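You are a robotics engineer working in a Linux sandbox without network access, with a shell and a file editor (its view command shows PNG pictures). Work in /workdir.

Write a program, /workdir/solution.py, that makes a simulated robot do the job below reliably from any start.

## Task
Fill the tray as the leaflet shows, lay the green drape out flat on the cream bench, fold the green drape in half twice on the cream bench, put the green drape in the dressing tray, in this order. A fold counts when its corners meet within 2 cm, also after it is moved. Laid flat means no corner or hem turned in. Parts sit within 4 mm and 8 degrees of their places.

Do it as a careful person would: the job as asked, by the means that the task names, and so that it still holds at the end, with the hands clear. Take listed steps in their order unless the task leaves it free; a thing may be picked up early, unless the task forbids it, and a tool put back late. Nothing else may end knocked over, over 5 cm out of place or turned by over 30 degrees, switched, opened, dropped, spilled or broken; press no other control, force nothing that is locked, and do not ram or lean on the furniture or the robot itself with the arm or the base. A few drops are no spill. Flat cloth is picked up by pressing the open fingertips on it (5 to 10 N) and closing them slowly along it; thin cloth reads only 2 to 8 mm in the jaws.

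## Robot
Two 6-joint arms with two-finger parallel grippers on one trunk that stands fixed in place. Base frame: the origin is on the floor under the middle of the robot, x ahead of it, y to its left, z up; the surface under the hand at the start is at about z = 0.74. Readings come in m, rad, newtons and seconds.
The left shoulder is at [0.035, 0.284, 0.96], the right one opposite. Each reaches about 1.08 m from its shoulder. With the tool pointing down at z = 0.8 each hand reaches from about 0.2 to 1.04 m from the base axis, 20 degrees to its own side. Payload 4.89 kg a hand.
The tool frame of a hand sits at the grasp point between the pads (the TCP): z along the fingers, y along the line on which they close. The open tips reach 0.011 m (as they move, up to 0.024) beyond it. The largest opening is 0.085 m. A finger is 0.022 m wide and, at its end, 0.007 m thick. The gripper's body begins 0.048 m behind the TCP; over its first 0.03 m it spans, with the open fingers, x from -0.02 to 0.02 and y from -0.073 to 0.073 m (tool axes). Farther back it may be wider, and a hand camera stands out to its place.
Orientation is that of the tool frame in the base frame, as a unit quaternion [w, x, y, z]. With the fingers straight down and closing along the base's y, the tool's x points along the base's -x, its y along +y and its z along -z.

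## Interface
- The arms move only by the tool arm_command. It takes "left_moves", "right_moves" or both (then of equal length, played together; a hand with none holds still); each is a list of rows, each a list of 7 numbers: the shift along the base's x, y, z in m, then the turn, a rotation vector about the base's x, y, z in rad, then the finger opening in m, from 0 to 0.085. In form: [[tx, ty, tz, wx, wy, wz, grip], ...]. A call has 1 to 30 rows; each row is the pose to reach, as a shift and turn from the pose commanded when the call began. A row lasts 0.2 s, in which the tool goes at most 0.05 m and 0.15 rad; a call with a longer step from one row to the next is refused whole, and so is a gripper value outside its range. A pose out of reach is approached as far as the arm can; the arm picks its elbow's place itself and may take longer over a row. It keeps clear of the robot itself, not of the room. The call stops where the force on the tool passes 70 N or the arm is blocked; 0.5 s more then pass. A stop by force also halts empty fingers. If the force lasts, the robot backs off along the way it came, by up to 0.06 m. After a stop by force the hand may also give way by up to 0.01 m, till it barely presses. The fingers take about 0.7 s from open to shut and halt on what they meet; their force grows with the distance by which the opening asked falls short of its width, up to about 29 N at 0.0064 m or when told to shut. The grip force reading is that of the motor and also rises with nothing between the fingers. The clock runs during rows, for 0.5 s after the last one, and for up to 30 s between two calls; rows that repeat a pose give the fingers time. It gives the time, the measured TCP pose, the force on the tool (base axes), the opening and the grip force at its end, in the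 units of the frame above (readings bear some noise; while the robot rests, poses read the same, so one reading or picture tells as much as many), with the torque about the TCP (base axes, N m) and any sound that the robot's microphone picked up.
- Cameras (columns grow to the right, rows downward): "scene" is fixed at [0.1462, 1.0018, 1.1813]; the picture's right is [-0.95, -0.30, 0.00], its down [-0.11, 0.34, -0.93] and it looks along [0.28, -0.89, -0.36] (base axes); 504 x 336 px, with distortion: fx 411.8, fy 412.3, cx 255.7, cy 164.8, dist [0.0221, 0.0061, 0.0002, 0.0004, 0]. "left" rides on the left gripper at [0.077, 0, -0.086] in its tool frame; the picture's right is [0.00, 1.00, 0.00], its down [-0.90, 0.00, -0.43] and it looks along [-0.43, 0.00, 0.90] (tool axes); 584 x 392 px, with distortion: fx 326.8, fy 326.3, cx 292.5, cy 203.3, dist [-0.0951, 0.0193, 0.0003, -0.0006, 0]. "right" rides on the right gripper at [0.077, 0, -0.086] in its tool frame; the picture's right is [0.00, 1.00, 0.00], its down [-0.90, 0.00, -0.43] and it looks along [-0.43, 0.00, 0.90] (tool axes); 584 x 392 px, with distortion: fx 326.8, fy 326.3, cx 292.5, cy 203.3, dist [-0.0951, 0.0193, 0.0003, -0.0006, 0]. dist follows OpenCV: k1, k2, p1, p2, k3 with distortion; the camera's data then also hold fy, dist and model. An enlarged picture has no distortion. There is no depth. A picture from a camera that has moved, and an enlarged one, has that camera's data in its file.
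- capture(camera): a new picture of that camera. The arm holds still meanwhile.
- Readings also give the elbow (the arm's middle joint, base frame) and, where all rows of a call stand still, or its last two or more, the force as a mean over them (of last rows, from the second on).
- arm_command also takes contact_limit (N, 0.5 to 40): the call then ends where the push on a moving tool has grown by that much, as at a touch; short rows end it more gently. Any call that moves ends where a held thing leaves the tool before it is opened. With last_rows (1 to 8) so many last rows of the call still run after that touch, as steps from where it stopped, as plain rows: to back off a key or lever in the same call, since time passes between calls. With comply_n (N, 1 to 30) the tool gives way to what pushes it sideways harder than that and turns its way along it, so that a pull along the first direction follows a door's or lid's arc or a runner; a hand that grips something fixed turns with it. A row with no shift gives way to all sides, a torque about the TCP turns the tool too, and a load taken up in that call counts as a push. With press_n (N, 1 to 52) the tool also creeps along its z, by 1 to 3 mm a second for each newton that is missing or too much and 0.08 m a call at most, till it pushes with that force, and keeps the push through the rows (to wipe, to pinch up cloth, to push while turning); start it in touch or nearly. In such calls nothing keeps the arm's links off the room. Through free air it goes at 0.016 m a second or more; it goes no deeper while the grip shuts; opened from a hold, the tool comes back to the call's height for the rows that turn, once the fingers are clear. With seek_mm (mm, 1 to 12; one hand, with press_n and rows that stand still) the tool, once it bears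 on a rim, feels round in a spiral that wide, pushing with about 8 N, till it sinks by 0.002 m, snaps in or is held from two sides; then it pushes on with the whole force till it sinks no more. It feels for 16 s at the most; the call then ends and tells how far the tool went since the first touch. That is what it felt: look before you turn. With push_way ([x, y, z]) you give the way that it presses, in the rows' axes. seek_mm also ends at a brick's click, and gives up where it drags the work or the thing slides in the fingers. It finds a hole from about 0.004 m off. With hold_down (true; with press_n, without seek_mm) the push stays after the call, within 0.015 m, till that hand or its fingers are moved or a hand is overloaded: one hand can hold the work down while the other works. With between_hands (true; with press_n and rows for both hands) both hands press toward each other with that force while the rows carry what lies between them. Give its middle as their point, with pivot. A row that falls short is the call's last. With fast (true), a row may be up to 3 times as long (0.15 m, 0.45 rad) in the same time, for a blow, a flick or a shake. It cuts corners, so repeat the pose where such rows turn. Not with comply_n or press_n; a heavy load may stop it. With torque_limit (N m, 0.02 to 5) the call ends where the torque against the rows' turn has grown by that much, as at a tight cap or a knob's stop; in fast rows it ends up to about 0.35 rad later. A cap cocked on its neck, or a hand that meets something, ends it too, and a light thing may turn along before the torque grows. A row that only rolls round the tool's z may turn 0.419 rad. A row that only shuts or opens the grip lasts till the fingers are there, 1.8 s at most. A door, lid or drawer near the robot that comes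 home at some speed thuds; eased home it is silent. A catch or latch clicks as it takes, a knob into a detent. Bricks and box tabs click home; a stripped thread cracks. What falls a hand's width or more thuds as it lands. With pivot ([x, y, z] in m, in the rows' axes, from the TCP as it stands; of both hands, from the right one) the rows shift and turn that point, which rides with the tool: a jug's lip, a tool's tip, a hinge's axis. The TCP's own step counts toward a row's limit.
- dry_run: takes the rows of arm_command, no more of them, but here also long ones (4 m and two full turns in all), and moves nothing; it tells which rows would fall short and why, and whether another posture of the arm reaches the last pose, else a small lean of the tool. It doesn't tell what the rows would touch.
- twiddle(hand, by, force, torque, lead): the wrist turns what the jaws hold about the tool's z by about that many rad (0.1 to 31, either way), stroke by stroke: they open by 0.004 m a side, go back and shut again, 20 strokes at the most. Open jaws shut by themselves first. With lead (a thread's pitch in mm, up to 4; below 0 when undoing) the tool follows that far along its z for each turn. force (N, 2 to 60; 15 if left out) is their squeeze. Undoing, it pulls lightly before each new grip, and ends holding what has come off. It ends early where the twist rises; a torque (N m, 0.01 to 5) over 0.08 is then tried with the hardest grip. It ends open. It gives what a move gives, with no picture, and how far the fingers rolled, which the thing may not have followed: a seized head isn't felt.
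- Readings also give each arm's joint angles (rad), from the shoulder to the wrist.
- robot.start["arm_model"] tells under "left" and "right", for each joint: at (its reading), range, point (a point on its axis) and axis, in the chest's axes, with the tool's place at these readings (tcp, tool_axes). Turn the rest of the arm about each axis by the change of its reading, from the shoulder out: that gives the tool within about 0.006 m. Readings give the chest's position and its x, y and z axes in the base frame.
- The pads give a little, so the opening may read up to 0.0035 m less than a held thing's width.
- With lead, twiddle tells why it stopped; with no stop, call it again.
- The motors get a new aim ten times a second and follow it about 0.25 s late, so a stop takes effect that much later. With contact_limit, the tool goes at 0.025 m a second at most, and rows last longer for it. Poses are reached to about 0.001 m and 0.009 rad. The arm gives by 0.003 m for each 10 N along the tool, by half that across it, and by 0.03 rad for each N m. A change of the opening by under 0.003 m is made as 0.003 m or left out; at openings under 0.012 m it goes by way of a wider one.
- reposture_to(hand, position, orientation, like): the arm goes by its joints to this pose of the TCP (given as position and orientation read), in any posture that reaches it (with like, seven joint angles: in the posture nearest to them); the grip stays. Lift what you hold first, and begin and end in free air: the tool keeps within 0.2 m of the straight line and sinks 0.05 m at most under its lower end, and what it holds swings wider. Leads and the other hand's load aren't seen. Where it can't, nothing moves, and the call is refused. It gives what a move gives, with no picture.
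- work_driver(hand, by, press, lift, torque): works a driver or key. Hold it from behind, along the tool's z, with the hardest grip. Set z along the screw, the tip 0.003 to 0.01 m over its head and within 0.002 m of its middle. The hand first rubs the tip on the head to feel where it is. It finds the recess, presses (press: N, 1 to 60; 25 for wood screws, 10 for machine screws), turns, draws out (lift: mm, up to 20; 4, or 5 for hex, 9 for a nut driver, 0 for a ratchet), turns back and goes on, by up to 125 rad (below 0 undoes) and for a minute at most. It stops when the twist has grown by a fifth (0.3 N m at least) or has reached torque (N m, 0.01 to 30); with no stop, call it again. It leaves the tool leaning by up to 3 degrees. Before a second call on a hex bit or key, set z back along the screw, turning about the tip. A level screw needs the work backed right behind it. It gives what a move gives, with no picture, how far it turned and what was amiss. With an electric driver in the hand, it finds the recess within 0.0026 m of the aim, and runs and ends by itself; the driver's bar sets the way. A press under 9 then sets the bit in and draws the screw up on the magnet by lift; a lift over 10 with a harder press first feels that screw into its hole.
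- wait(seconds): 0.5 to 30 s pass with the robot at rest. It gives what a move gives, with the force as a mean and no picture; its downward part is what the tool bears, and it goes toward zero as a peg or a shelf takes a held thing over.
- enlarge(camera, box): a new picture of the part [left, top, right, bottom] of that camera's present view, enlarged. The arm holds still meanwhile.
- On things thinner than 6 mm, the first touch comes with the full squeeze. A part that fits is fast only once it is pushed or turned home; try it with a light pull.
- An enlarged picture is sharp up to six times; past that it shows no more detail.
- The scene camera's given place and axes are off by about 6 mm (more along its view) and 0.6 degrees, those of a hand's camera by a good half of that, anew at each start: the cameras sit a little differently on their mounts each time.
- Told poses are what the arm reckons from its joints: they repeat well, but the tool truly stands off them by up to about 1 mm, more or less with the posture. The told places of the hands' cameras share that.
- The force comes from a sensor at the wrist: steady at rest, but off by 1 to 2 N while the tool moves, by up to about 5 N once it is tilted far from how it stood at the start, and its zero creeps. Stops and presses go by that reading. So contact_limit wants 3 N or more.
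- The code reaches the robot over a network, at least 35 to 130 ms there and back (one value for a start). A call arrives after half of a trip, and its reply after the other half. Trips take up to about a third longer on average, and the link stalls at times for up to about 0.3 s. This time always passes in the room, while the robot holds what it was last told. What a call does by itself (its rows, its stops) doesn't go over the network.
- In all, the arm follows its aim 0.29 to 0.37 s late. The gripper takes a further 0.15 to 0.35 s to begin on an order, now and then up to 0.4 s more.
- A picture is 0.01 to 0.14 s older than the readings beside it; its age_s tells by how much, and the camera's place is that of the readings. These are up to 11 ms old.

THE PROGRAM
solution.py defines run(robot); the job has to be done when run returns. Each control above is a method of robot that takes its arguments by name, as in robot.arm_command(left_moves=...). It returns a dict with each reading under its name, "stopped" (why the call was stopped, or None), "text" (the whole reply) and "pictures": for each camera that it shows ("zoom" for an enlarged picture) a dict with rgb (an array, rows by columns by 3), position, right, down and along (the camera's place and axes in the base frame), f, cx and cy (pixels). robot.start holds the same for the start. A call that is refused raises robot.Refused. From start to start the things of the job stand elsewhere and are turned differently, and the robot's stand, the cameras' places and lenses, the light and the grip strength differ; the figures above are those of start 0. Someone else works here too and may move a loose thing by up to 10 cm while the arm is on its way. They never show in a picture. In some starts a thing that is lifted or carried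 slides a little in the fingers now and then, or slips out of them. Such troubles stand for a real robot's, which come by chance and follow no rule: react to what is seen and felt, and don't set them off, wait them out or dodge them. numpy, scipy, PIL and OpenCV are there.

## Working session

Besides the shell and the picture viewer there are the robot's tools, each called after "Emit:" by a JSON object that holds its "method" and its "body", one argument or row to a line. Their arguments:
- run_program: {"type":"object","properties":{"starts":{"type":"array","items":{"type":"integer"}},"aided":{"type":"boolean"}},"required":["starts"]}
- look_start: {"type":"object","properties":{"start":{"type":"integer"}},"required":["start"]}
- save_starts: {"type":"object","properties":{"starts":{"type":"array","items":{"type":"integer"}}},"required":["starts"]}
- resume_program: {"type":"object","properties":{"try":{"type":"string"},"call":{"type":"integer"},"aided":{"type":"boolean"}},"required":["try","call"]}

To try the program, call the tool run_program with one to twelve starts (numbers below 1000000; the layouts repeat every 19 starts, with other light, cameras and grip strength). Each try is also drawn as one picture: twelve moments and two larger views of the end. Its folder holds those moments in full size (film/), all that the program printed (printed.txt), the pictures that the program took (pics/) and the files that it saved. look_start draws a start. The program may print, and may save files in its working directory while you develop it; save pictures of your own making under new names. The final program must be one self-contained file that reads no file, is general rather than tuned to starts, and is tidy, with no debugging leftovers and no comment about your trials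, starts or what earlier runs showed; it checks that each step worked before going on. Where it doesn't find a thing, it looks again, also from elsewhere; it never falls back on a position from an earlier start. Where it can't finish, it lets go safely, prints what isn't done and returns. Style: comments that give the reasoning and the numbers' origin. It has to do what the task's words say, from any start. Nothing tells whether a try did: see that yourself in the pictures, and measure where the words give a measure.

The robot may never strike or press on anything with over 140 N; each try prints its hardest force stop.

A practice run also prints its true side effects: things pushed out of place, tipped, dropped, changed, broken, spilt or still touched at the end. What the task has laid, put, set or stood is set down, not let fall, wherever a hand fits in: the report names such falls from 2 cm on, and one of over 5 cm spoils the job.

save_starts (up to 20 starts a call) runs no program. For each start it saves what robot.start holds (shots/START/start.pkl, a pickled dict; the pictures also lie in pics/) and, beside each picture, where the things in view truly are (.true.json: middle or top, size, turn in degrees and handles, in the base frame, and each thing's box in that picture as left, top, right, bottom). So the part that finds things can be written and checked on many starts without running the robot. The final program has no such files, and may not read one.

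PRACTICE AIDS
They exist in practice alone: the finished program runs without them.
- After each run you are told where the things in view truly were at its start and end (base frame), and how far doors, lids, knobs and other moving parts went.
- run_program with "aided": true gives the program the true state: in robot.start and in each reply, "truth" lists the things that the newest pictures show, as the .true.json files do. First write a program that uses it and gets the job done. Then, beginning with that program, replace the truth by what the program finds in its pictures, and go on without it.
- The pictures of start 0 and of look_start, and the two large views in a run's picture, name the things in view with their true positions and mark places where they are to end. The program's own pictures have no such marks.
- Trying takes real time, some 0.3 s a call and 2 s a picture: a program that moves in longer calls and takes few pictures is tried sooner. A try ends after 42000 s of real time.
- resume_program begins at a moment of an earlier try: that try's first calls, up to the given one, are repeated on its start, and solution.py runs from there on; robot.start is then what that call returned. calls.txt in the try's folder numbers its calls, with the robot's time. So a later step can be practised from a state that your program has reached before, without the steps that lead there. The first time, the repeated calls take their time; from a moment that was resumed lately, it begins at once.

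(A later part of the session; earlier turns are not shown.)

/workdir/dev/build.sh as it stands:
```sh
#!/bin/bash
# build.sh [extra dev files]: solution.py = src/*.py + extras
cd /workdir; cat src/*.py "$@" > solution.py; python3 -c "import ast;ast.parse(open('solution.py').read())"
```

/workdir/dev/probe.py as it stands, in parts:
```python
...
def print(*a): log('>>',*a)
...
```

Emit:
{"method": "run_program", "body": {
  "starts": [17],
  "aided": true
}}

```text
start 17: the program ran to its end; ended at 236 s after 209 calls; force stops 0; side effects: none; picture: runs/079_start17/film.png
truly, at the start (base frame, m): steel gallipot middle [0.552, 0.171, 0.76], turned -110.0 degrees; steel gallipot middle [0.459, -0.171, 0.76], turned 11.0 degrees; small iodine vial middle [0.475, 0.172, 0.779], turned -68.0 degrees; small spirit vial middle [0.5, -0.247, 0.779], turned 64.0 degrees; capped suture tube middle [0.483, -0.379, 0.778], turned -42.0 degrees; green drape middle [0.646, 0.365, 0.759], its own corners [[0.615, 0.372, 0.741], [0.579, 0.252, 0.742], [0.694, 0.397, 0.741], [0.658, 0.511, 0.741]], 24% lying open; cream bench top [0.773, 0.121, 0.74], turned -90.0 degrees; dressing tray top [0.673, -0.064, 0.744], turned -90.0 degrees; dressing tray middle [0.673, -0.124, 0.751], turned -90.0 degrees
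truly, at the end (base frame, m): steel gallipot middle [0.664, -0.237, 0.764], turned -109.0 degrees; steel gallipot middle [0.584, -0.237, 0.764], turned 41.0 degrees; small iodine vial middle [0.754, -0.23, 0.783], turned -68.0 degrees; small spirit vial middle [0.755, -0.29, 0.783], turned 64.0 degrees; capped suture tube middle [0.626, -0.297, 0.782], turned -43.0 degrees; green drape middle [0.646, 0.365, 0.759], its own corners [[0.615, 0.372, 0.741], [0.579, 0.252, 0.742], [0.694, 0.397, 0.741], [0.658, 0.511, 0.741]], 24% lying open; cream bench top [0.773, 0.121, 0.74], turned -90.0 degrees; dressing tray top [0.673, -0.064, 0.744], turned -90.0 degrees; dressing tray middle [0.673, -0.124, 0.751], turned -90.0 degrees
cap 0.0229
True
True True
halved fold_along 0 0 
halved fold_along 0 0 
halved fold_along 0 0 
halved fold_along 0 0 
halved fold_along 0 0 
halved fold_along 0 0 
halved fold_along 0 0 
kite lay_by_two 0 0 
kite lay_by_two 0 0 
kite lay_by_two 0 0 
kite lay_by_two 0 0 
kite lay_by_two 0 0 
kite lay_by_two 0 0 
kite lay_by_two 0 0 
kite lay_by_two 0 0 
kite lay_by_two 0 0 
kite lay_by_two 0 0 
open fold_across 0 0 
open fold_across 0 0 
open fold_across 0 0 
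open fold_across 0 0 
open fold_across 0 0 
open fold_across 0 0 
open fold_across 0 0 
open lay_by_two 0 0 
open lay_by_two 0 0 
open lay_by_two 1 1 
open lay_by_two 0 0 
open lay_by_two 0 0 
open lay_by_two 0 0 
open lay_by_two 0 0 
open lay_by_two 0 0 
open lay_by_two 0 0 
open lay_by_two 0 0 
0 down
0 an arm cannot get there {'left': [0.855, 0.063, 0.785, -76.741], 'right': [0.626, 0.116, 0.785, -101.55]}
way True
1 down
1 an arm cannot get there {'left': [0.833, 0.072, 1.01, -75.046], 'right': [0.62, 0.108, 1.017, -96.475]}
way True
2 an arm cannot get there {'left': [0.526, 0.076, 1.214, 0.0], 'right': [0.5, -0.246, 1.05, 0.0]}
way True
3 an arm cannot get there {'left': [0.526, 0.076, 1.214, 0.0], 'right': [0.5, -0.246, 1.05, 0.0]}
way True
```

```bash
cd /workdir && dev/build.sh && cp -r src dev/src_080 && cp solution.py dev/solution_080.py && echo "- 077: 8/12 (222,228 arms met & stuck; 226 vial slid, pushed tray; 224 rounds). 080: retrace, finer dry run, slid vial; batch 229-240 launched 23:30" >> NOTES* && tail -n 22 solution.py
```

```text
            print('Trying again:', snag)
    return False


def run(robot):
    bench = Bench(robot)
    if not persist(4, bench.get_bearings):
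        print('Nothing is done: the tray was not found.')
        return
    filler, draper = Filler(bench), Draper(bench)
    for part in PARTS:
        if not persist(8, filler.place, part):
            persist(2, filler.put_back)
    persist(3, draper.learn_left_camera)
    packed = draper.work()
    persist(3, draper.put_down)
    persist(2, filler.check)
    for hand in HANDS:
        persist(2, bench.make_way, hand)
    undone = [f'the {part.name} is not in its place' for part in PARTS if part not in filler.placed]
    undone += [] if packed else ['the drape does not lie folded in the tray']
    print('Not done: ' + '; '.join(undone) if undone else 'The tray is filled and holds the folded drape.')
```

Emit:
{"method": "run_program", "body": {
  "starts": [229,230,231,232,233,234,235,236,237,238,239,240]
}}

```text
start 229: the program ran to its end; ended at 2604 s after 1335 calls; force stops 0; side effects: none; picture: runs/080_start229/film.png
truly, at the start (base frame, m): steel gallipot middle [0.472, -0.16, 0.76], turned 6.0 degrees; steel gallipot middle [0.632, -0.009, 0.76], turned 158.0 degrees; small iodine vial middle [0.533, -0.578, 0.779], turned 17.0 degrees; small spirit vial middle [0.481, -0.363, 0.779], turned 121.0 degrees; capped suture tube middle [0.463, -0.49, 0.778], turned -35.0 degrees; green drape middle [0.678, 0.186, 0.757], its own corners [[0.643, 0.194, 0.741], [0.578, 0.095, 0.741], [0.752, 0.19, 0.741], [0.732, 0.348, 0.741]], 30% lying open; cream bench top [0.773, -0.079, 0.74], turned -90.0 degrees; dressing tray top [0.673, -0.264, 0.744], turned -90.0 degrees; dressing tray middle [0.673, -0.324, 0.751], turned -90.0 degrees
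truly, at the end (base frame, m): steel gallipot middle [0.665, -0.436, 0.764], turned 5.0 degrees; steel gallipot middle [0.584, -0.435, 0.764], turned 158.0 degrees; small iodine vial middle [0.755, -0.429, 0.783], turned -13.0 degrees; small spirit vial middle [0.755, -0.489, 0.783], turned 121.0 degrees; capped suture tube middle [0.625, -0.496, 0.782], turned -35.0 degrees; green drape middle [0.677, -0.26, 0.747], its own corners [[0.585, -0.352, 0.745], [0.586, -0.352, 0.75], [0.58, -0.352, 0.748], [0.58, -0.349, 0.746]], 26% lying open; cream bench top [0.773, -0.079, 0.74], turned -90.0 degrees; dressing tray top [0.673, -0.264, 0.744], turned -90.0 degrees; dressing tray middle [0.673, -0.324, 0.751], turned -90.0 degrees; folded teal scrub top middle [0.628, 0.756, 0.769], turned -89.0 degrees; folded teal scrub top middle [0.624, 0.746, 0.749], turned -91.0 degrees
Drape (heap): it lies 28% open
Drape (kite): it lies 38% open
Drape (open): it lies 47% open
Drape (open): it is sheared by 0.004
Drape (open): neat
Drape (halved): neat
Trying again: no sound grip: left 0.0036, right 0.0024
Drape (halved): its edges are not even
Drape (halved): neat
Trying again: no sound grip: left 0.0027
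Drape (halved): its edges are not even
Drape (open): it lies 47% open
Drape (open): it lies 53% open
Drape (kite): it lies 35% open
Drape (open): it lies 38% open
Drape (open): it lies 87% open
Drape (open): it is sheared by 0.009
Drape (open): it lies 90% open
Trying again: no sound grip: left 0.0027, right 0.0000
Drape (open): it lies 89% open
Drape (open): it lies 85% open
Drape (open): it lies 79% open
Drape (open): it lies 84% open
Trying again: no sound grip: left 0.0000
Drape (heap): it lies 85% open
Drape (kite): it lies 37% open
Drape (open): it lies 29% open
Drape (kite): it lies 42% open
Trying again: no sound grip: left 0.0015, right 0.0048
Drape (kite): it lies 41% open
Drape (open): it lies 40% open
Drape (open): it lies 81% open
Trying again: no sound grip: left 0.0024, right 0.0000
Drape (open): it lies 82% open
Drape (open): it lies 95% open
Drape (open): it is sheared by -0.008
Drape (open): it is sheared by 0.012
Drape (open): it is sheared by -0.007
Drape (open): it is sheared by 0.010
Drape (open): neat
Drape (halved): neat
Drape (quartered): its corners are 0.024 apart
Trying again: no sound grip: left 0.0080, right 0.0044
Drape (quartered): its corners are 0.021 apart
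Drape (quartered): neat
Trying again: no sound grip: left 0.0121, right 0.0044
Drape (quartered): its corners are 0.020 apart
Drape (kite): it lies 33% open
Drape (open): it lies 31% open
Drape (open): it lies 47% open
Drape (open): it lies 73% open
Drape (open): it lies 96% open
Drape (open): it lies 94% open
Drape (open): neat
Drape (halved): neat
Drape (quartered): neat
Drape (packed): neat
The tray is filled and holds the folded drape.

start 230: the program ran to its end; ended at 1538 s after 808 calls; force stops 0; side effects: none; picture: runs/080_start230/film.png
truly, at the start (base frame, m): steel gallipot middle [0.68, 0.095, 0.76], turned 127.0 degrees; steel gallipot middle [0.565, -0.074, 0.76], turned 168.0 degrees; small iodine vial middle [0.527, -0.279, 0.779], turned 64.0 degrees; small spirit vial middle [0.542, -0.404, 0.779], turned -23.0 degrees; capped suture tube middle [0.663, -0.487, 0.778], turned 147.0 degrees; green drape middle [0.737, 0.256, 0.76], its own corners [[0.711, 0.276, 0.741], [0.632, 0.181, 0.741], [0.798, 0.254, 0.743], [0.828, 0.37, 0.741]], 24% lying open; cream bench top [0.873, 0.021, 0.74], turned -90.0 degrees; dressing tray top [0.773, -0.164, 0.744], turned -90.0 degrees; dressing tray middle [0.773, -0.224, 0.751], turned -90.0 degrees
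truly, at the end (base frame, m): steel gallipot middle [0.764, -0.336, 0.764], turned 127.0 degrees; steel gallipot middle [0.685, -0.335, 0.764], turned 173.0 degrees; small iodine vial middle [0.855, -0.328, 0.783], turned 64.0 degrees; small spirit vial middle [0.854, -0.389, 0.783], turned -23.0 degrees; capped suture tube middle [0.724, -0.395, 0.782], turned 86.0 degrees; green drape middle [0.775, -0.158, 0.747], its own corners [[0.67, -0.244, 0.746], [0.686, -0.252, 0.751], [0.679, -0.25, 0.745], [0.674, -0.248, 0.746]], 26% lying open; cream bench top [0.873, 0.021, 0.74], turned -90.0 degrees; dressing tray top [0.773, -0.164, 0.744], turned -90.0 degrees; dressing tray middle [0.773, -0.224, 0.751], turned -90.0 degrees
Drape (heap): it lies 24% open
Drape (kite): it lies 47% open
Drape (open): it lies 65% open
Drape (open): it lies 80% open
Drape (open): it lies 76% open
Drape (open): it is sheared by 0.004
Drape (open): neat
Drape (halved): neat
Drape (quartered): neat
Trying again: no sound grip: left 0.0083, right 0.0041
Drape (quartered): its corners are 0.021 apart
Trying again: no sound grip: left 0.0109, right 0.0044
Drape (quartered): its corners are 0.021 apart
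Trying again: no sound grip: left 0.0036, right 0.0036
Drape (quartered): its corners are 0.021 apart
Drape (quartered): its edges are not even
Drape (kite): it lies 34% open
Drape (open): it lies 29% open
Drape (open): it lies 46% open
Drape (open): it lies 88% open
Drape (open): a corner stands 0.011 high
Drape (open): it is sheared by 0.008
Drape (open): it is sheared by -0.006
Drape (open): it is sheared by 0.008
Drape (open): neat
Drape (halved): neat
Drape (quartered): neat
Trying again: no sound grip: left 0.0048, right 0.0041
Drape (quartered): neat
Trying again: no sound grip: left 0.0041, right 0.0032
Drape (quartered): neat
Drape (packed): neat
The tray is filled and holds the folded drape.

start 231: the program ran to its end; ended at 2327 s after 1188 calls; force stops 0; side effects: none; picture: runs/080_start231/film.png
truly, at the start (base frame, m): steel gallipot middle [0.468, -0.236, 0.76], turned 76.0 degrees; steel gallipot middle [0.518, 0.091, 0.76], turned -18.0 degrees; small iodine vial middle [0.459, -0.097, 0.779], turned -156.0 degrees; small spirit vial middle [0.445, -0.309, 0.779], turned -91.0 degrees; capped suture tube middle [0.445, -0.388, 0.778], turned 128.0 degrees; green drape middle [0.756, 0.19, 0.758], its own corners [[0.719, 0.195, 0.741], [0.669, 0.096, 0.741], [0.821, 0.205, 0.744], [0.828, 0.334, 0.749]], 24% lying open; cream bench top [0.773, -0.029, 0.74], turned -90.0 degrees; dressing tray top [0.673, -0.214, 0.744], turned -90.0 degrees; dressing tray middle [0.673, -0.274, 0.751], turned -90.0 degrees
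truly, at the end (base frame, m): steel gallipot middle [0.584, -0.385, 0.764], turned 47.0 degrees; steel gallipot middle [0.665, -0.387, 0.764], turned -19.0 degrees; small iodine vial middle [0.755, -0.38, 0.783], turned -156.0 degrees; small spirit vial middle [0.756, -0.441, 0.783], turned -151.0 degrees; capped suture tube middle [0.626, -0.445, 0.782], turned 128.0 degrees; green drape middle [0.674, -0.208, 0.747], its own corners [[0.581, -0.299, 0.745], [0.578, -0.299, 0.746], [0.58, -0.301, 0.748], [0.585, -0.303, 0.749]], 26% lying open; cream bench top [0.773, -0.029, 0.74], turned -90.0 degrees; dressing tray top [0.675, -0.214, 0.744], turned -90.0 degrees; dressing tray middle [0.674, -0.274, 0.751], turned -90.0 degrees; folded teal scrub top middle [0.628, 0.806, 0.769], turned -89.0 degrees; folded teal scrub top middle [0.624, 0.796, 0.749], turned -91.0 degrees
Drape (heap): it lies 24% open
Drape (kite): it lies 42% open
Drape (open): it lies 52% open
Drape (open): it lies 76% open
Trying again: no sound grip: left 0.0025, right 0.0000
Drape (open): it lies 74% open
Drape (open): it lies 72% open
Drape (open): it lies 99% open
Drape (open): it lies 98% open
Drape (open): it is sheared by 0.003
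Drape (open): it lies 100% open
Drape (open): it lies 100% open
Drape (open): neat
Trying again: no sound grip: left 0.0029, right 0.0086
Drape (open): it lies 94% open
Drape (open): it is sheared by 0.006
Drape (open): it lies 100% open
Drape (open): it lies 100% open
Drape (open): neat
Drape (halved): neat
Trying again: no sound grip: left 0.0043, right 0.0025
Drape (halved): its edges are not even
Drape (halved): its edges are not even
Drape (open): it lies 51% open
Drape (open): it lies 99% open
Drape (open): it lies 100% open
Drape (open): neat
Drape (halved): neat
Drape (quartered): its corners are 0.025 apart
Drape (quartered): its corners are 0.024 apart
Drape (kite): it lies 47% open
Drape (open): it lies 32% open
Drape (kite): it lies 38% open
Drape (open): it lies 35% open
Drape (kite): it lies 45% open
Drape (open): it lies 58% open
Drape (open): it lies 97% open
Drape (open): it lies 95% open
Drape (open): it is sheared by 0.009
Drape (open): it lies 99% open
Trying again: no sound grip: left 0.0000, right 0.0022
Drape (open): it lies 96% open
Drape (open): it lies 96% open
Drape (open): neat
Drape (halved): neat
Drape (quartered): neat
Drape (packed): neat
The tray is filled and holds the folded drape.

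start 232: the program ran to its end; ended at 3150 s after 1606 calls; force stops 0; side effects: none; picture: runs/080_start232/film.png
truly, at the start (base frame, m): steel gallipot middle [0.552, -0.019, 0.76], turned 27.0 degrees; steel gallipot middle [0.549, -0.13, 0.76], turned 39.0 degrees; small iodine vial middle [0.543, -0.228, 0.779], turned -91.0 degrees; small spirit vial middle [0.565, -0.431, 0.779], turned -17.0 degrees; capped suture tube middle [0.56, -0.342, 0.778], turned 144.0 degrees; green drape middle [0.774, 0.222, 0.759], its own corners [[0.735, 0.242, 0.741], [0.684, 0.124, 0.741], [0.834, 0.23, 0.741], [0.824, 0.37, 0.741]], 26% lying open; cream bench top [0.873, 0.021, 0.74], turned -90.0 degrees; dressing tray top [0.773, -0.164, 0.744], turned -90.0 degrees; dressing tray middle [0.773, -0.224, 0.751], turned -90.0 degrees
truly, at the end (base frame, m): steel gallipot middle [0.686, -0.336, 0.764], turned 27.0 degrees; steel gallipot middle [0.765, -0.335, 0.764], turned 8.0 degrees; small iodine vial middle [0.855, -0.329, 0.783], turned -91.0 degrees; small spirit vial middle [0.854, -0.39, 0.783], turned -46.0 degrees; capped suture tube middle [0.726, -0.396, 0.782], turned 144.0 degrees; green drape middle [0.728, 0.222, 0.742], its own corners [[0.535, 0.421, 0.741], [0.918, 0.407, 0.752], [0.927, 0.036, 0.743], [0.537, 0.023, 0.741]], 97% lying open; cream bench top [0.873, 0.021, 0.74], turned -90.0 degrees; dressing tray top [0.773, -0.164, 0.744], turned -90.0 degrees; dressing tray middle [0.773, -0.224, 0.751], turned -90.0 degrees
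Drape (heap): it lies 26% open
Trying again: the load slipped out of the fingers
Drape (heap): it lies 27% open
Drape (kite): it lies 40% open
Drape (open): it lies 58% open
Drape (open): it lies 88% open
Drape (open): it lies 92% open
Drape (open): it lies 87% open
Drape (open): it lies 86% open
Trying again: no sound grip: left 0.0024, right 0.0000
Drape (open): it lies 84% open
Drape (open): it lies 84% open
Drape (open): it lies 95% open
Drape (open): it lies 98% open
Drape (open): neat
Drape (halved): neat
Drape (quartered): neat
Trying again: no sound grip: left 0.0044, right 0.0041
Drape (quartered): neat
Drape (packed): its edges are not even
Drape (kite): it lies 32% open
Drape (open): it lies 33% open
Drape (open): it lies 55% open
Trying again: an arm cannot get there
Drape (heap): it lies 38% open
Drape (kite): it lies 31% open
Drape (open): it lies 45% open
Drape (open): it lies 87% open
Trying again: no sound grip: left 0.0027, right 0.0000
Drape (open): it lies 84% open
Drape (open): it lies 94% open
Drape (open): it lies 97% open
Drape (open): it is sheared by 0.008
Drape (open): it lies 96% open
Drape (open): neat
Drape (halved): neat
Drape (quartered): neat
Trying again: no sound grip: left 0.0061, right 0.0122
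Drape (quartered): neat
Trying again: no sound grip: left 0.0044, right 0.0041
Drape (quartered): neat
Drape (packed): its edges are not even
Drape (kite): it lies 30% open
Drape (open): it lies 37% open
Drape (kite): it lies 33% open
Trying again: no sound grip: left 0.0051, right 0.0027
Drape (kite): it lies 32% open
Drape (open): it lies 32% open
Trying again: no sound grip: left 0.0048
Drape (heap): it lies 32% open
Drape (kite): it lies 50% open
Trying again: no sound grip: left 0.0071, right 0.0044
Drape (kite): it lies 51% open
Drape (open): it lies 48% open
Drape (open): it lies 76% open
Drape (open): it lies 98% open
Drape (open): it lies 98% open
Drape (open): it lies 95% open
Drape (open): it lies 97% open
Drape (open): it lies 92% open
Drape (open): it lies 91% open
Drape (open): neat
Drape (halved): neat
Trying again: no sound grip: left 0.0027
Drape (halved): its edges are not even
Drape (halved): its edges are not even
Drape (open): it lies 46% open
Trying again: no sound grip: left 0.0051, right 0.0000
Drape (open): it lies 45% open
Drape (open): it lies 87% open
Drape (open): it is sheared by 0.007
Drape (open): it is sheared by -0.007
Not done: the drape does not lie folded in the tray

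start 233: the program ran to its end; ended at 821 s after 452 calls; force stops 0; side effects: none; picture: runs/080_start233/film.png
truly, at the start (base frame, m): steel gallipot middle [0.686, 0.054, 0.76], turned 71.0 degrees; steel gallipot middle [0.778, 0.012, 0.76], turned -133.0 degrees; small iodine vial middle [0.606, -0.401, 0.779], turned -44.0 degrees; small spirit vial middle [0.585, -0.138, 0.779], turned 14.0 degrees; capped suture tube middle [0.58, -0.229, 0.778], turned -174.0 degrees; green drape middle [0.86, 0.192, 0.759], its own corners [[0.828, 0.191, 0.741], [0.78, 0.088, 0.741], [0.897, 0.2, 0.741], [0.899, 0.336, 0.741]], 24% lying open; cream bench top [0.923, -0.029, 0.74], turned -90.0 degrees; dressing tray top [0.823, -0.214, 0.744], turned -90.0 degrees; dressing tray middle [0.823, -0.274, 0.751], turned -90.0 degrees
truly, at the end (base frame, m): steel gallipot middle [0.815, -0.386, 0.764], turned 71.0 degrees; steel gallipot middle [0.735, -0.387, 0.764], turned -132.0 degrees; small iodine vial middle [0.905, -0.379, 0.783], turned -45.0 degrees; small spirit vial middle [0.906, -0.44, 0.783], turned -16.0 degrees; capped suture tube middle [0.775, -0.447, 0.782], turned -174.0 degrees; green drape middle [0.82, -0.204, 0.747], its own corners [[0.733, -0.298, 0.745], [0.733, -0.305, 0.749], [0.728, -0.299, 0.747], [0.727, -0.296, 0.745]], 26% lying open; cream bench top [0.923, -0.029, 0.74], turned -90.0 degrees; dressing tray top [0.823, -0.214, 0.744], turned -90.0 degrees; dressing tray middle [0.823, -0.274, 0.751], turned -90.0 degrees
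Drape (heap): it lies 24% open
Drape (kite): it lies 47% open
Trying again: no sound grip: left 0.0032, right 0.0000
Drape (kite): it lies 43% open
Drape (open): it lies 37% open
Drape (kite): it lies 55% open
Drape (open): it lies 57% open
Drape (open): it lies 96% open
Drape (open): it is sheared by 0.003
Drape (open): it is sheared by 0.004
Drape (open): neat
Drape (halved): neat
Drape (quartered): neat
Drape (packed): neat
The tray is filled and holds the folded drape.

start 234: the program ran to its end; ended at 2247 s after 1136 calls; force stops 0; side effects: none; picture: runs/080_start234/film.png
truly, at the start (base frame, m): steel gallipot middle [0.425, 0.161, 0.76], turned -1.0 degrees; steel gallipot middle [0.411, -0.149, 0.76], turned 3.0 degrees; small iodine vial middle [0.563, -0.436, 0.779], turned -26.0 degrees; small spirit vial middle [0.545, 0.09, 0.779], turned 99.0 degrees; capped suture tube middle [0.42, -0.409, 0.778], turned 87.0 degrees; green drape middle [0.671, 0.283, 0.76], its own corners [[0.646, 0.302, 0.741], [0.572, 0.205, 0.741], [0.724, 0.28, 0.741], [0.749, 0.397, 0.741]], 23% lying open; cream bench top [0.723, 0.071, 0.74], turned -90.0 degrees; dressing tray top [0.623, -0.114, 0.744], turned -90.0 degrees; dressing tray middle [0.623, -0.174, 0.751], turned -90.0 degrees; leaflet middle [0.943, -0.166, 0.873], turned -96.0 degrees
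truly, at the end (base frame, m): steel gallipot middle [0.615, -0.287, 0.764], turned 0.0 degrees; steel gallipot middle [0.534, -0.287, 0.764], turned 2.0 degrees; small iodine vial middle [0.705, -0.28, 0.783], turned -85.0 degrees; small spirit vial middle [0.706, -0.341, 0.783], turned 39.0 degrees; capped suture tube middle [0.576, -0.347, 0.782], turned 81.0 degrees; green drape middle [0.623, -0.111, 0.748], its own corners [[0.533, -0.202, 0.756], [0.527, -0.192, 0.747], [0.524, -0.205, 0.745], [0.538, -0.208, 0.745]], 26% lying open; cream bench top [0.723, 0.071, 0.74], turned -90.0 degrees; dressing tray top [0.623, -0.114, 0.744], turned -90.0 degrees; dressing tray middle [0.623, -0.174, 0.751], turned -90.0 degrees
Drape (heap): it lies 23% open
Drape (kite): it lies 46% open
Drape (open): it lies 61% open
Drape (open): it lies 85% open
Trying again: no sound grip: left 0.0041, right 0.0000
Drape (open): it lies 82% open
Drape (open): it lies 84% open
Drape (open): it lies 98% open
Drape (open): a corner stands 0.010 high
Drape (open): it lies 98% open
Drape (open): it lies 93% open
Drape (open): it is sheared by 0.003
Drape (open): neat
Drape (halved): neat
Drape (quartered): neat
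Trying again: no sound grip: left 0.0081, right 0.0043
Drape (quartered): neat
Drape (packed): its corners are 0.022 apart
Drape (kite): it lies 34% open
Drape (open): it lies 36% open
Drape (kite): it lies 36% open
Trying again: no sound grip: left 0.0049, right 0.0035
Drape (kite): it lies 33% open
Drape (open): it lies 42% open
Trying again: no sound grip: left 0.0041, right 0.0011
Drape (open): it lies 42% open
Trying again: no sound grip: left 0.0065, right 0.0011
Drape (open): it lies 42% open
Drape (open): it lies 80% open
Drape (open): it lies 96% open
Drape (open): it is sheared by -0.007
Drape (open): it lies 97% open
Drape (open): neat
Drape (halved): neat
Drape (quartered): its corners are 0.024 apart
Drape (quartered): its corners are 0.025 apart
Drape (kite): it lies 36% open
Drape (open): it lies 74% open
Drape (open): it lies 86% open
Drape (open): it lies 86% open
Drape (open): neat
Drape (halved): neat
Drape (quartered): neat
Drape (packed): neat
The tray is filled and holds the folded drape.

start 235: the program ran to its end; ended at 3129 s after 1586 calls; force stops 0; side effects: none; picture: runs/080_start235/film.png
truly, at the start (base frame, m): steel gallipot middle [0.612, 0.103, 0.76], turned -48.0 degrees; steel gallipot middle [0.642, 0.018, 0.76], turned -84.0 degrees; small iodine vial middle [0.625, -0.15, 0.779], turned -102.0 degrees; small spirit vial middle [0.6, -0.312, 0.779], turned -147.0 degrees; capped suture tube middle [0.594, -0.23, 0.778], turned 150.0 degrees; green drape middle [0.828, 0.314, 0.758], its own corners [[0.8, 0.34, 0.741], [0.72, 0.244, 0.741], [0.877, 0.313, 0.741], [0.908, 0.449, 0.741]], 26% lying open; dressing tray top [0.823, -0.114, 0.744], turned -90.0 degrees; dressing tray middle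 [0.823, -0.174, 0.751], turned -90.0 degrees
truly, at the end (base frame, m): steel gallipot middle [0.81, -0.302, 0.764], turned -17.0 degrees; steel gallipot middle [0.73, -0.305, 0.764], turned -82.0 degrees; small iodine vial middle [0.9, -0.293, 0.783], turned -131.0 degrees; small spirit vial middle [0.902, -0.354, 0.783], turned -116.0 degrees; capped suture tube middle [0.773, -0.364, 0.782], turned 154.0 degrees; green drape middle [0.885, 0.438, 0.753], its own corners [[0.88, 0.471, 0.741], [0.995, 0.663, 0.749], [0.829, 0.411, 0.757], [0.809, 0.193, 0.745]], 46% lying open; cream bench top [0.923, 0.071, 0.74], turned -90.0 degrees; dressing tray top [0.814, -0.131, 0.744], turned -89.0 degrees; dressing tray middle [0.815, -0.191, 0.751], turned -89.0 degrees
Drape (kite): it lies 36% open
Trying again: no sound grip: left 0.0096, right 0.0029
Drape (kite): it lies 34% open
Drape (open): it lies 50% open
Drape (open): it lies 92% open
Drape (open): it is sheared by 0.007
Drape (open): neat
Drape (halved): neat
Trying again: no sound grip: left 0.0023
Drape (halved): its edges are not even
Drape (halved): neat
Trying again: no sound grip: left 0.0048, right 0.0023
Drape (halved): its edges are not even
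Drape (open): it lies 50% open
Trying again: the load slipped out of the fingers
Drape (heap): it lies 19% open
Trying again: no sound grip: left 0.0052
Drape (heap): it lies 19% open
Drape (kite): it lies 38% open
Trying again: no sound grip: left 0.0056, right 0.0023
Drape (kite): it lies 36% open
Drape (open): it lies 34% open
Drape (kite): it lies 33% open
Drape (open): it lies 51% open
Drape (open): it lies 91% open
Drape (open): a corner stands 0.013 high
Drape (open): neat
Drape (halved): neat
Trying again: no sound grip: left 0.0048, right 0.0029
Drape (halved): its edges are not even
Trying again: no sound grip: left 0.0040, right 0.0179
Drape (halved): its edges are not even
Trying again: no sound grip: left 0.0032, right 0.0200
Drape (halved): its edges are not even
Drape (halved): neat
Drape (quartered): its corners are 0.030 apart
Drape (quartered): its corners are 0.021 apart
Drape (kite): it lies 45% open
Drape (open): it lies 46% open
Drape (open): it lies 89% open
Drape (open): it is sheared by 0.008
Drape (open): neat
Drape (halved): neat
Drape (quartered): neat
Drape (packed): its corners are 0.021 apart
Drape (kite): it lies 48% open
Drape (kite): it lies 35% open
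Drape (kite): it lies 44% open
Drape (open): it lies 75% open
Trying again: no sound grip: left 0.0023, right 0.0000
Drape (open): it lies 77% open
Drape (open): it is sheared by 0.004
Drape (open): it lies 98% open
Trying again: the load slipped out of the fingers
Drape (kite): it lies 37% open
Drape (open): it lies 55% open
Drape (open): it lies 86% open
Drape (open): it lies 88% open
Trying again: the load slipped out of the fingers
Drape (heap): it lies 18% open
Trying again: no sound grip: left 0.0116
Drape (heap): it lies 18% open
Drape (kite): it lies 39% open
Trying again: no sound grip: left 0.0048, right 0.0032
Drape (kite): it lies 39% open
Drape (open): it lies 33% open
Trying again: no sound grip: left 0.0075
Drape (heap): it lies 33% open
Drape (kite): it lies 19% open
Not done: the drape does not lie folded in the tray

start 236: the program ran to its end; ended at 1498 s after 797 calls; force stops 0; side effects: none; picture: runs/080_start236/film.png
truly, at the start (base frame, m): steel gallipot middle [0.563, 0.042, 0.76], turned 68.0 degrees; steel gallipot middle [0.54, -0.19, 0.76], turned 113.0 degrees; small iodine vial middle [0.552, -0.042, 0.779], turned -107.0 degrees; small spirit vial middle [0.534, -0.306, 0.779], turned 164.0 degrees; capped suture tube middle [0.499, -0.391, 0.778], turned -130.0 degrees; green drape middle [0.751, 0.179, 0.759], its own corners [[0.721, 0.19, 0.741], [0.663, 0.083, 0.741], [0.805, 0.194, 0.741], [0.801, 0.321, 0.741]], 26% lying open; cream bench top [0.823, 0.021, 0.74], turned -90.0 degrees; dressing tray top [0.723, -0.164, 0.744], turned -90.0 degrees; dressing tray middle [0.723, -0.224, 0.751], turned -90.0 degrees
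truly, at the end (base frame, m): steel gallipot middle [0.634, -0.336, 0.764], turned 4.0 degrees; steel gallipot middle [0.714, -0.336, 0.764], turned 112.0 degrees; small iodine vial middle [0.805, -0.329, 0.783], turned -107.0 degrees; small spirit vial middle [0.805, -0.39, 0.783], turned 134.0 degrees; capped suture tube middle [0.675, -0.396, 0.782], turned -130.0 degrees; green drape middle [0.724, -0.161, 0.747], its own corners [[0.63, -0.253, 0.748], [0.631, -0.257, 0.746], [0.633, -0.255, 0.745], [0.637, -0.246, 0.761]], 25% lying open; cream bench top [0.823, 0.021, 0.74], turned -90.0 degrees; dressing tray top [0.723, -0.164, 0.744], turned -90.0 degrees; dressing tray middle [0.723, -0.224, 0.751], turned -90.0 degrees
Drape (heap): it lies 25% open
Drape (kite): it lies 43% open
Drape (open): it lies 44% open
Drape (open): it lies 81% open
Drape (open): it lies 80% open
Trying again: no sound grip: left 0.0015, right 0.0032
Drape (open): it lies 79% open
Drape (open): it lies 98% open
Drape (open): it lies 93% open
Drape (open): it lies 91% open
Drape (open): it lies 94% open
Drape (open): it is sheared by 0.005
Drape (open): it lies 98% open
Drape (open): it lies 95% open
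Drape (open): a corner stands 0.012 high
Drape (open): it is sheared by 0.005
Drape (open): it lies 98% open
Trying again: no sound grip: left 0.0000, right 0.0024
Drape (open): it lies 97% open
Drape (open): it lies 98% open
Drape (open): it lies 99% open
Drape (open): it lies 99% open
Drape (open): it lies 98% open
Drape (open): it lies 96% open
Drape (open): neat
Drape (halved): neat
Drape (quartered): neat
Trying again: no sound grip: left 0.0071, right 0.0044
Drape (quartered): neat
Drape (packed): neat
The tray is filled and holds the folded drape.

start 237: the program ran to its end; ended at 2224 s after 1174 calls; force stops 0; side effects: none; picture: runs/080_start237/film.png
truly, at the start (base frame, m): steel gallipot middle [0.55, 0.109, 0.76], turned 178.0 degrees; steel gallipot middle [0.506, -0.066, 0.76], turned -47.0 degrees; small iodine vial middle [0.53, -0.286, 0.779], turned -87.0 degrees; small spirit vial middle [0.524, -0.367, 0.779], turned -137.0 degrees; capped suture tube middle [0.471, -0.181, 0.778], turned 142.0 degrees; green drape middle [0.792, 0.314, 0.759], its own corners [[0.761, 0.328, 0.741], [0.665, 0.262, 0.741], [0.854, 0.296, 0.742], [0.937, 0.405, 0.749]], 25% lying open; cream bench top [0.823, 0.071, 0.74], turned -90.0 degrees; dressing tray top [0.723, -0.114, 0.744], turned -90.0 degrees; dressing tray middle [0.723, -0.174, 0.751], turned -90.0 degrees
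truly, at the end (base frame, m): steel gallipot middle [0.715, -0.286, 0.764], turned 178.0 degrees; steel gallipot middle [0.634, -0.286, 0.764], turned -47.0 degrees; small iodine vial middle [0.805, -0.28, 0.783], turned -117.0 degrees; small spirit vial middle [0.804, -0.34, 0.783], turned -137.0 degrees; capped suture tube middle [0.675, -0.346, 0.782], turned 142.0 degrees; green drape middle [0.724, -0.113, 0.747], its own corners [[0.632, -0.208, 0.748], [0.635, -0.208, 0.756], [0.633, -0.207, 0.745], [0.63, -0.208, 0.746]], 26% lying open; cream bench top [0.823, 0.071, 0.74], turned -90.0 degrees; dressing tray top [0.723, -0.114, 0.744], turned -90.0 degrees; dressing tray middle [0.723, -0.174, 0.751], turned -90.0 degrees
Drape (heap): it lies 24% open
Drape (kite): it lies 46% open
Drape (open): it lies 70% open
Drape (open): it lies 80% open
Trying again: no sound grip: left 0.0037, right 0.0000
Drape (open): it lies 77% open
Drape (open): it lies 81% open
Drape (open): it is sheared by 0.003
Drape (open): it lies 97% open
Trying again: no sound grip: left 0.0071, right 0.0000
Drape (open): it lies 97% open
Drape (open): it lies 96% open
Drape (open): neat
Drape (halved): neat
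Drape (quartered): neat
Drape (packed): its corners are 0.020 apart
Trying again: the load slipped out of the fingers
Drape (heap): it lies 27% open
Drape (kite): it lies 54% open
Trying again: no sound grip: left 0.0048, right 0.0023
Drape (kite): it lies 53% open
Drape (open): it lies 49% open
Drape (open): it lies 95% open
Drape (open): it is sheared by 0.004
Drape (open): it is sheared by 0.005
Drape (open): neat
Drape (halved): neat
Drape (quartered): neat
Trying again: no sound grip: left 0.0044, right 0.0039
Drape (quartered): neat
Drape (packed): its corners are 0.020 apart
Drape (kite): it lies 34% open
Drape (open): it lies 52% open
Drape (kite): it lies 51% open
Drape (open): it lies 41% open
Trying again: no sound grip: left 0.0016
Drape (heap): it lies 41% open
Drape (kite): it lies 30% open
Drape (open): it lies 45% open
Drape (open): it lies 71% open
Trying again: no sound grip: left 0.0016, right 0.0028
Drape (open): it lies 71% open
Drape (open): neat
Drape (halved): neat
Drape (quartered): neat
Drape (packed): neat
The tray is filled and holds the folded drape.

start 238: the program ran to its end; ended at 625 s after 330 calls; force stops 0; side effects: none; picture: runs/080_start238/film.png
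truly, at the start (base frame, m): steel gallipot middle [0.632, 0.044, 0.76], turned 167.0 degrees; steel gallipot middle [0.551, -0.04, 0.76], turned 41.0 degrees; small iodine vial middle [0.591, -0.208, 0.779], turned 27.0 degrees; small spirit vial middle [0.542, -0.281, 0.779], turned 98.0 degrees; capped suture tube middle [0.633, -0.485, 0.778], turned -138.0 degrees; green drape middle [0.728, 0.221, 0.759], its own corners [[0.693, 0.229, 0.741], [0.605, 0.156, 0.741], [0.788, 0.227, 0.741], [0.855, 0.33, 0.741]], 25% lying open; cream bench top [0.873, 0.021, 0.74], turned -90.0 degrees; dressing tray top [0.773, -0.164, 0.744], turned -90.0 degrees; dressing tray middle [0.773, -0.224, 0.751], turned -90.0 degrees
truly, at the end (base frame, m): steel gallipot middle [0.766, -0.336, 0.764], turned -163.0 degrees; steel gallipot middle [0.686, -0.335, 0.764], turned 41.0 degrees; small iodine vial middle [0.854, -0.329, 0.783], turned 27.0 degrees; small spirit vial middle [0.855, -0.388, 0.783], turned 99.0 degrees; capped suture tube middle [0.726, -0.396, 0.782], turned -168.0 degrees; green drape middle [0.776, -0.158, 0.747], its own corners [[0.679, -0.247, 0.75], [0.678, -0.248, 0.748], [0.678, -0.251, 0.746], [0.681, -0.249, 0.745]], 26% lying open; dressing tray middle [0.773, -0.224, 0.751], turned -90.0 degrees
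Drape (heap): it lies 24% open
Drape (kite): it lies 45% open
Drape (open): it lies 52% open
Drape (open): it lies 81% open
Drape (open): it lies 93% open
Drape (open): neat
Drape (halved): neat
Drape (quartered): neat
Drape (packed): neat
The tray is filled and holds the folded drape.

start 239: the program ran to its end; ended at 2153 s after 1091 calls; force stops 0; side effects: none; picture: runs/080_start239/film.png
truly, at the start (base frame, m): steel gallipot middle [0.431, -0.102, 0.76], turned 106.0 degrees; steel gallipot middle [0.43, -0.22, 0.76], turned -153.0 degrees; small iodine vial middle [0.491, -0.577, 0.779], turned 115.0 degrees; small spirit vial middle [0.488, 0.017, 0.779], turned 5.0 degrees; capped suture tube middle [0.44, -0.325, 0.778], turned 85.0 degrees; green drape middle [0.611, 0.233, 0.762], its own corners [[0.576, 0.243, 0.741], [0.535, 0.129, 0.741], [0.673, 0.241, 0.741], [0.669, 0.36, 0.746]], 25% lying open; cream bench top [0.723, -0.079, 0.74], turned -90.0 degrees; dressing tray top [0.623, -0.264, 0.744], turned -90.0 degrees; dressing tray middle [0.623, -0.324, 0.751], turned -90.0 degrees; leaflet middle [0.919, -0.354, 0.873], turned -94.0 degrees
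truly, at the end (base frame, m): steel gallipot middle [0.615, -0.436, 0.764], turned 106.0 degrees; steel gallipot middle [0.534, -0.436, 0.764], turned -154.0 degrees; small iodine vial middle [0.704, -0.43, 0.783], turned 55.0 degrees; small spirit vial middle [0.705, -0.489, 0.783], turned 5.0 degrees; capped suture tube middle [0.575, -0.496, 0.782], turned 85.0 degrees; green drape middle [0.624, -0.258, 0.747], its own corners [[0.528, -0.354, 0.749], [0.529, -0.347, 0.747], [0.533, -0.349, 0.746], [0.535, -0.356, 0.755]], 26% lying open; cream bench top [0.723, -0.079, 0.74], turned -90.0 degrees; dressing tray top [0.623, -0.264, 0.744], turned -90.0 degrees; dressing tray middle [0.623, -0.324, 0.751], turned -90.0 degrees; folded teal scrub top middle [0.578, 0.756, 0.769], turned -89.0 degrees
Drape (heap): it lies 24% open
Drape (kite): it lies 52% open
Drape (open): it lies 76% open
Drape (open): it lies 92% open
Drape (open): neat
Drape (halved): neat
Drape (quartered): its corners are 0.020 apart
Drape (quartered): neat
Drape (packed): its corners are 0.020 apart
Drape (kite): it lies 56% open
Drape (open): it lies 50% open
Trying again: the load slipped out of the fingers
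Drape (kite): it lies 57% open
Trying again: no sound grip: left 0.0053, right 0.0023
Drape (kite): it lies 56% open
Drape (open): it lies 50% open
Drape (open): it lies 80% open
Drape (open): it lies 92% open
Drape (open): it lies 98% open
Drape (open): neat
Drape (halved): neat
Drape (quartered): neat
Trying again: no sound grip: left 0.0050, right 0.0040
Drape (quartered): neat
Trying again: no sound grip: left 0.0059, right 0.0109
Drape (quartered): neat
Drape (packed): its corners are 0.021 apart
Drape (kite): it lies 36% open
Trying again: no sound grip: left 0.0050, right 0.0040
Drape (kite): it lies 36% open
Drape (open): it lies 36% open
Trying again: no sound grip: left 0.0050
Drape (heap): it lies 36% open
Drape (kite): it lies 25% open
Drape (open): it lies 67% open
Trying again: no sound grip: left 0.0000
Drape (heap): it lies 67% open
Drape (kite): it lies 61% open
Trying again: no sound grip: left 0.0059, right 0.0023
Drape (kite): it lies 59% open
Drape (open): it lies 54% open
Drape (open): it lies 91% open
Drape (open): neat
Drape (halved): neat
Drape (quartered): neat
Drape (packed): neat
The tray is filled and holds the folded drape.

start 240: the program ran to its end; ended at 599 s after 336 calls; force stops 0; side effects: none; picture: runs/080_start240/film.png
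truly, at the start (base frame, m): steel gallipot middle [0.572, 0.138, 0.76], turned -59.0 degrees; steel gallipot middle [0.498, -0.043, 0.76], turned -148.0 degrees; small iodine vial middle [0.508, -0.358, 0.779], turned -26.0 degrees; small spirit vial middle [0.541, -0.259, 0.779], turned 47.0 degrees; capped suture tube middle [0.535, -0.203, 0.778], turned 141.0 degrees; green drape middle [0.768, 0.276, 0.759], its own corners [[0.731, 0.294, 0.741], [0.702, 0.167, 0.741], [0.809, 0.306, 0.741], [0.783, 0.422, 0.743]], 25% lying open; cream bench top [0.823, 0.021, 0.74], turned -90.0 degrees; dressing tray top [0.723, -0.164, 0.744], turned -90.0 degrees; dressing tray middle [0.723, -0.224, 0.751], turned -90.0 degrees
truly, at the end (base frame, m): steel gallipot middle [0.714, -0.336, 0.764], turned -59.0 degrees; steel gallipot middle [0.634, -0.336, 0.764], turned -153.0 degrees; small iodine vial middle [0.805, -0.329, 0.783], turned -26.0 degrees; small spirit vial middle [0.805, -0.389, 0.783], turned 80.0 degrees; capped suture tube middle [0.676, -0.396, 0.782], turned 136.0 degrees; green drape middle [0.727, -0.159, 0.747], its own corners [[0.636, -0.253, 0.745], [0.631, -0.247, 0.745], [0.629, -0.252, 0.747], [0.636, -0.256, 0.753]], 26% lying open; cream bench top [0.823, 0.021, 0.74], turned -90.0 degrees; dressing tray top [0.723, -0.164, 0.744], turned -90.0 degrees; dressing tray middle [0.723, -0.224, 0.751], turned -90.0 degrees; folded teal scrub top middle [0.678, 0.856, 0.769], turned -89.0 degrees
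Drape (heap): it lies 24% open
Trying again: the load slipped out of the fingers
Drape (heap): it lies 25% open
Trying again: no sound grip: left 0.0065
Drape (heap): it lies 26% open
Drape (kite): it lies 50% open
Drape (open): it lies 64% open
Drape (open): it lies 98% open
Drape (open): neat
Drape (halved): neat
Drape (quartered): neat
Drape (packed): neat
The tray is filled and holds the folded drape.
```

```bash
cd /workdir && cmp solution.py runs/080_start240/solution.py && echo "solution.py is the file that ran" && for s in $(seq 229 240); do echo $s slips $(grep -c "slipped" runs/080_start$s/printed.txt) blocked $(grep -c "cannot get" runs/080_start$s/printed.txt) $(tail -n1 runs/080_start$s/printed.txt | cut -c1-30); done; python3 -c "
from scipy.spatial.distance import pdist
C={229:[[585,-352,745],[586,-352,750],[580,-352,748],[580,-349,746]],230:[[670,-244,746],[686,-252,751],[679,-250,745],[674,-248,746]],231:[[581,-299,745],[578,-299,746],[580,-301,748],[585,-303,749]],233:[[733,-298,745],[733,-305,749],[728,-299,747],[727,-296,745]],234:[[533,-202,756],[527,-192,747],[524,-205,745],[538,-208,745]],236:[[630,-253,748],[631,-257,746],[633,-255,745],[637,-246,761]],237:[[632,-208,748],[635,-208,756],[633,-207,745],[630,-208,746]],238:[[679,-247,750],[678,-248,748],[678,-251,746],[681,-249,745]],239:[[528,-354,749],[529,-347,747],[533,-349,746],[535,-356,755]],240:[[636,-253,745],[631,-247,745],[629,-252,747],[636,-256,753]]}
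print({k:round(float(pdist(v).max()),1) for k,v in C.items()})"
```

```text
solution.py is the file that ran
229 slips 0 blocked 0 The tray is filled and holds t
230 slips 0 blocked 0 The tray is filled and holds t
231 slips 0 blocked 0 The tray is filled and holds t
232 slips 1 blocked 1 Not done: the drape does not l
233 slips 0 blocked 0 The tray is filled and holds t
234 slips 0 blocked 0 The tray is filled and holds t
235 slips 3 blocked 0 Not done: the drape does not l
236 slips 0 blocked 0 The tray is filled and holds t
237 slips 1 blocked 0 The tray is filled and holds t
238 slips 0 blocked 0 The tray is filled and holds t
239 slips 1 blocked 0 The tray is filled and holds t
240 slips 1 blocked 0 The tray is filled and holds t
{229: 7.8, 230: 18.6, 231: 8.6, 233: 11.5, 234: 19.5, 236: 19.5, 237: 11.2, 238: 5.7, 239: 13.5, 240: 13.0}
```

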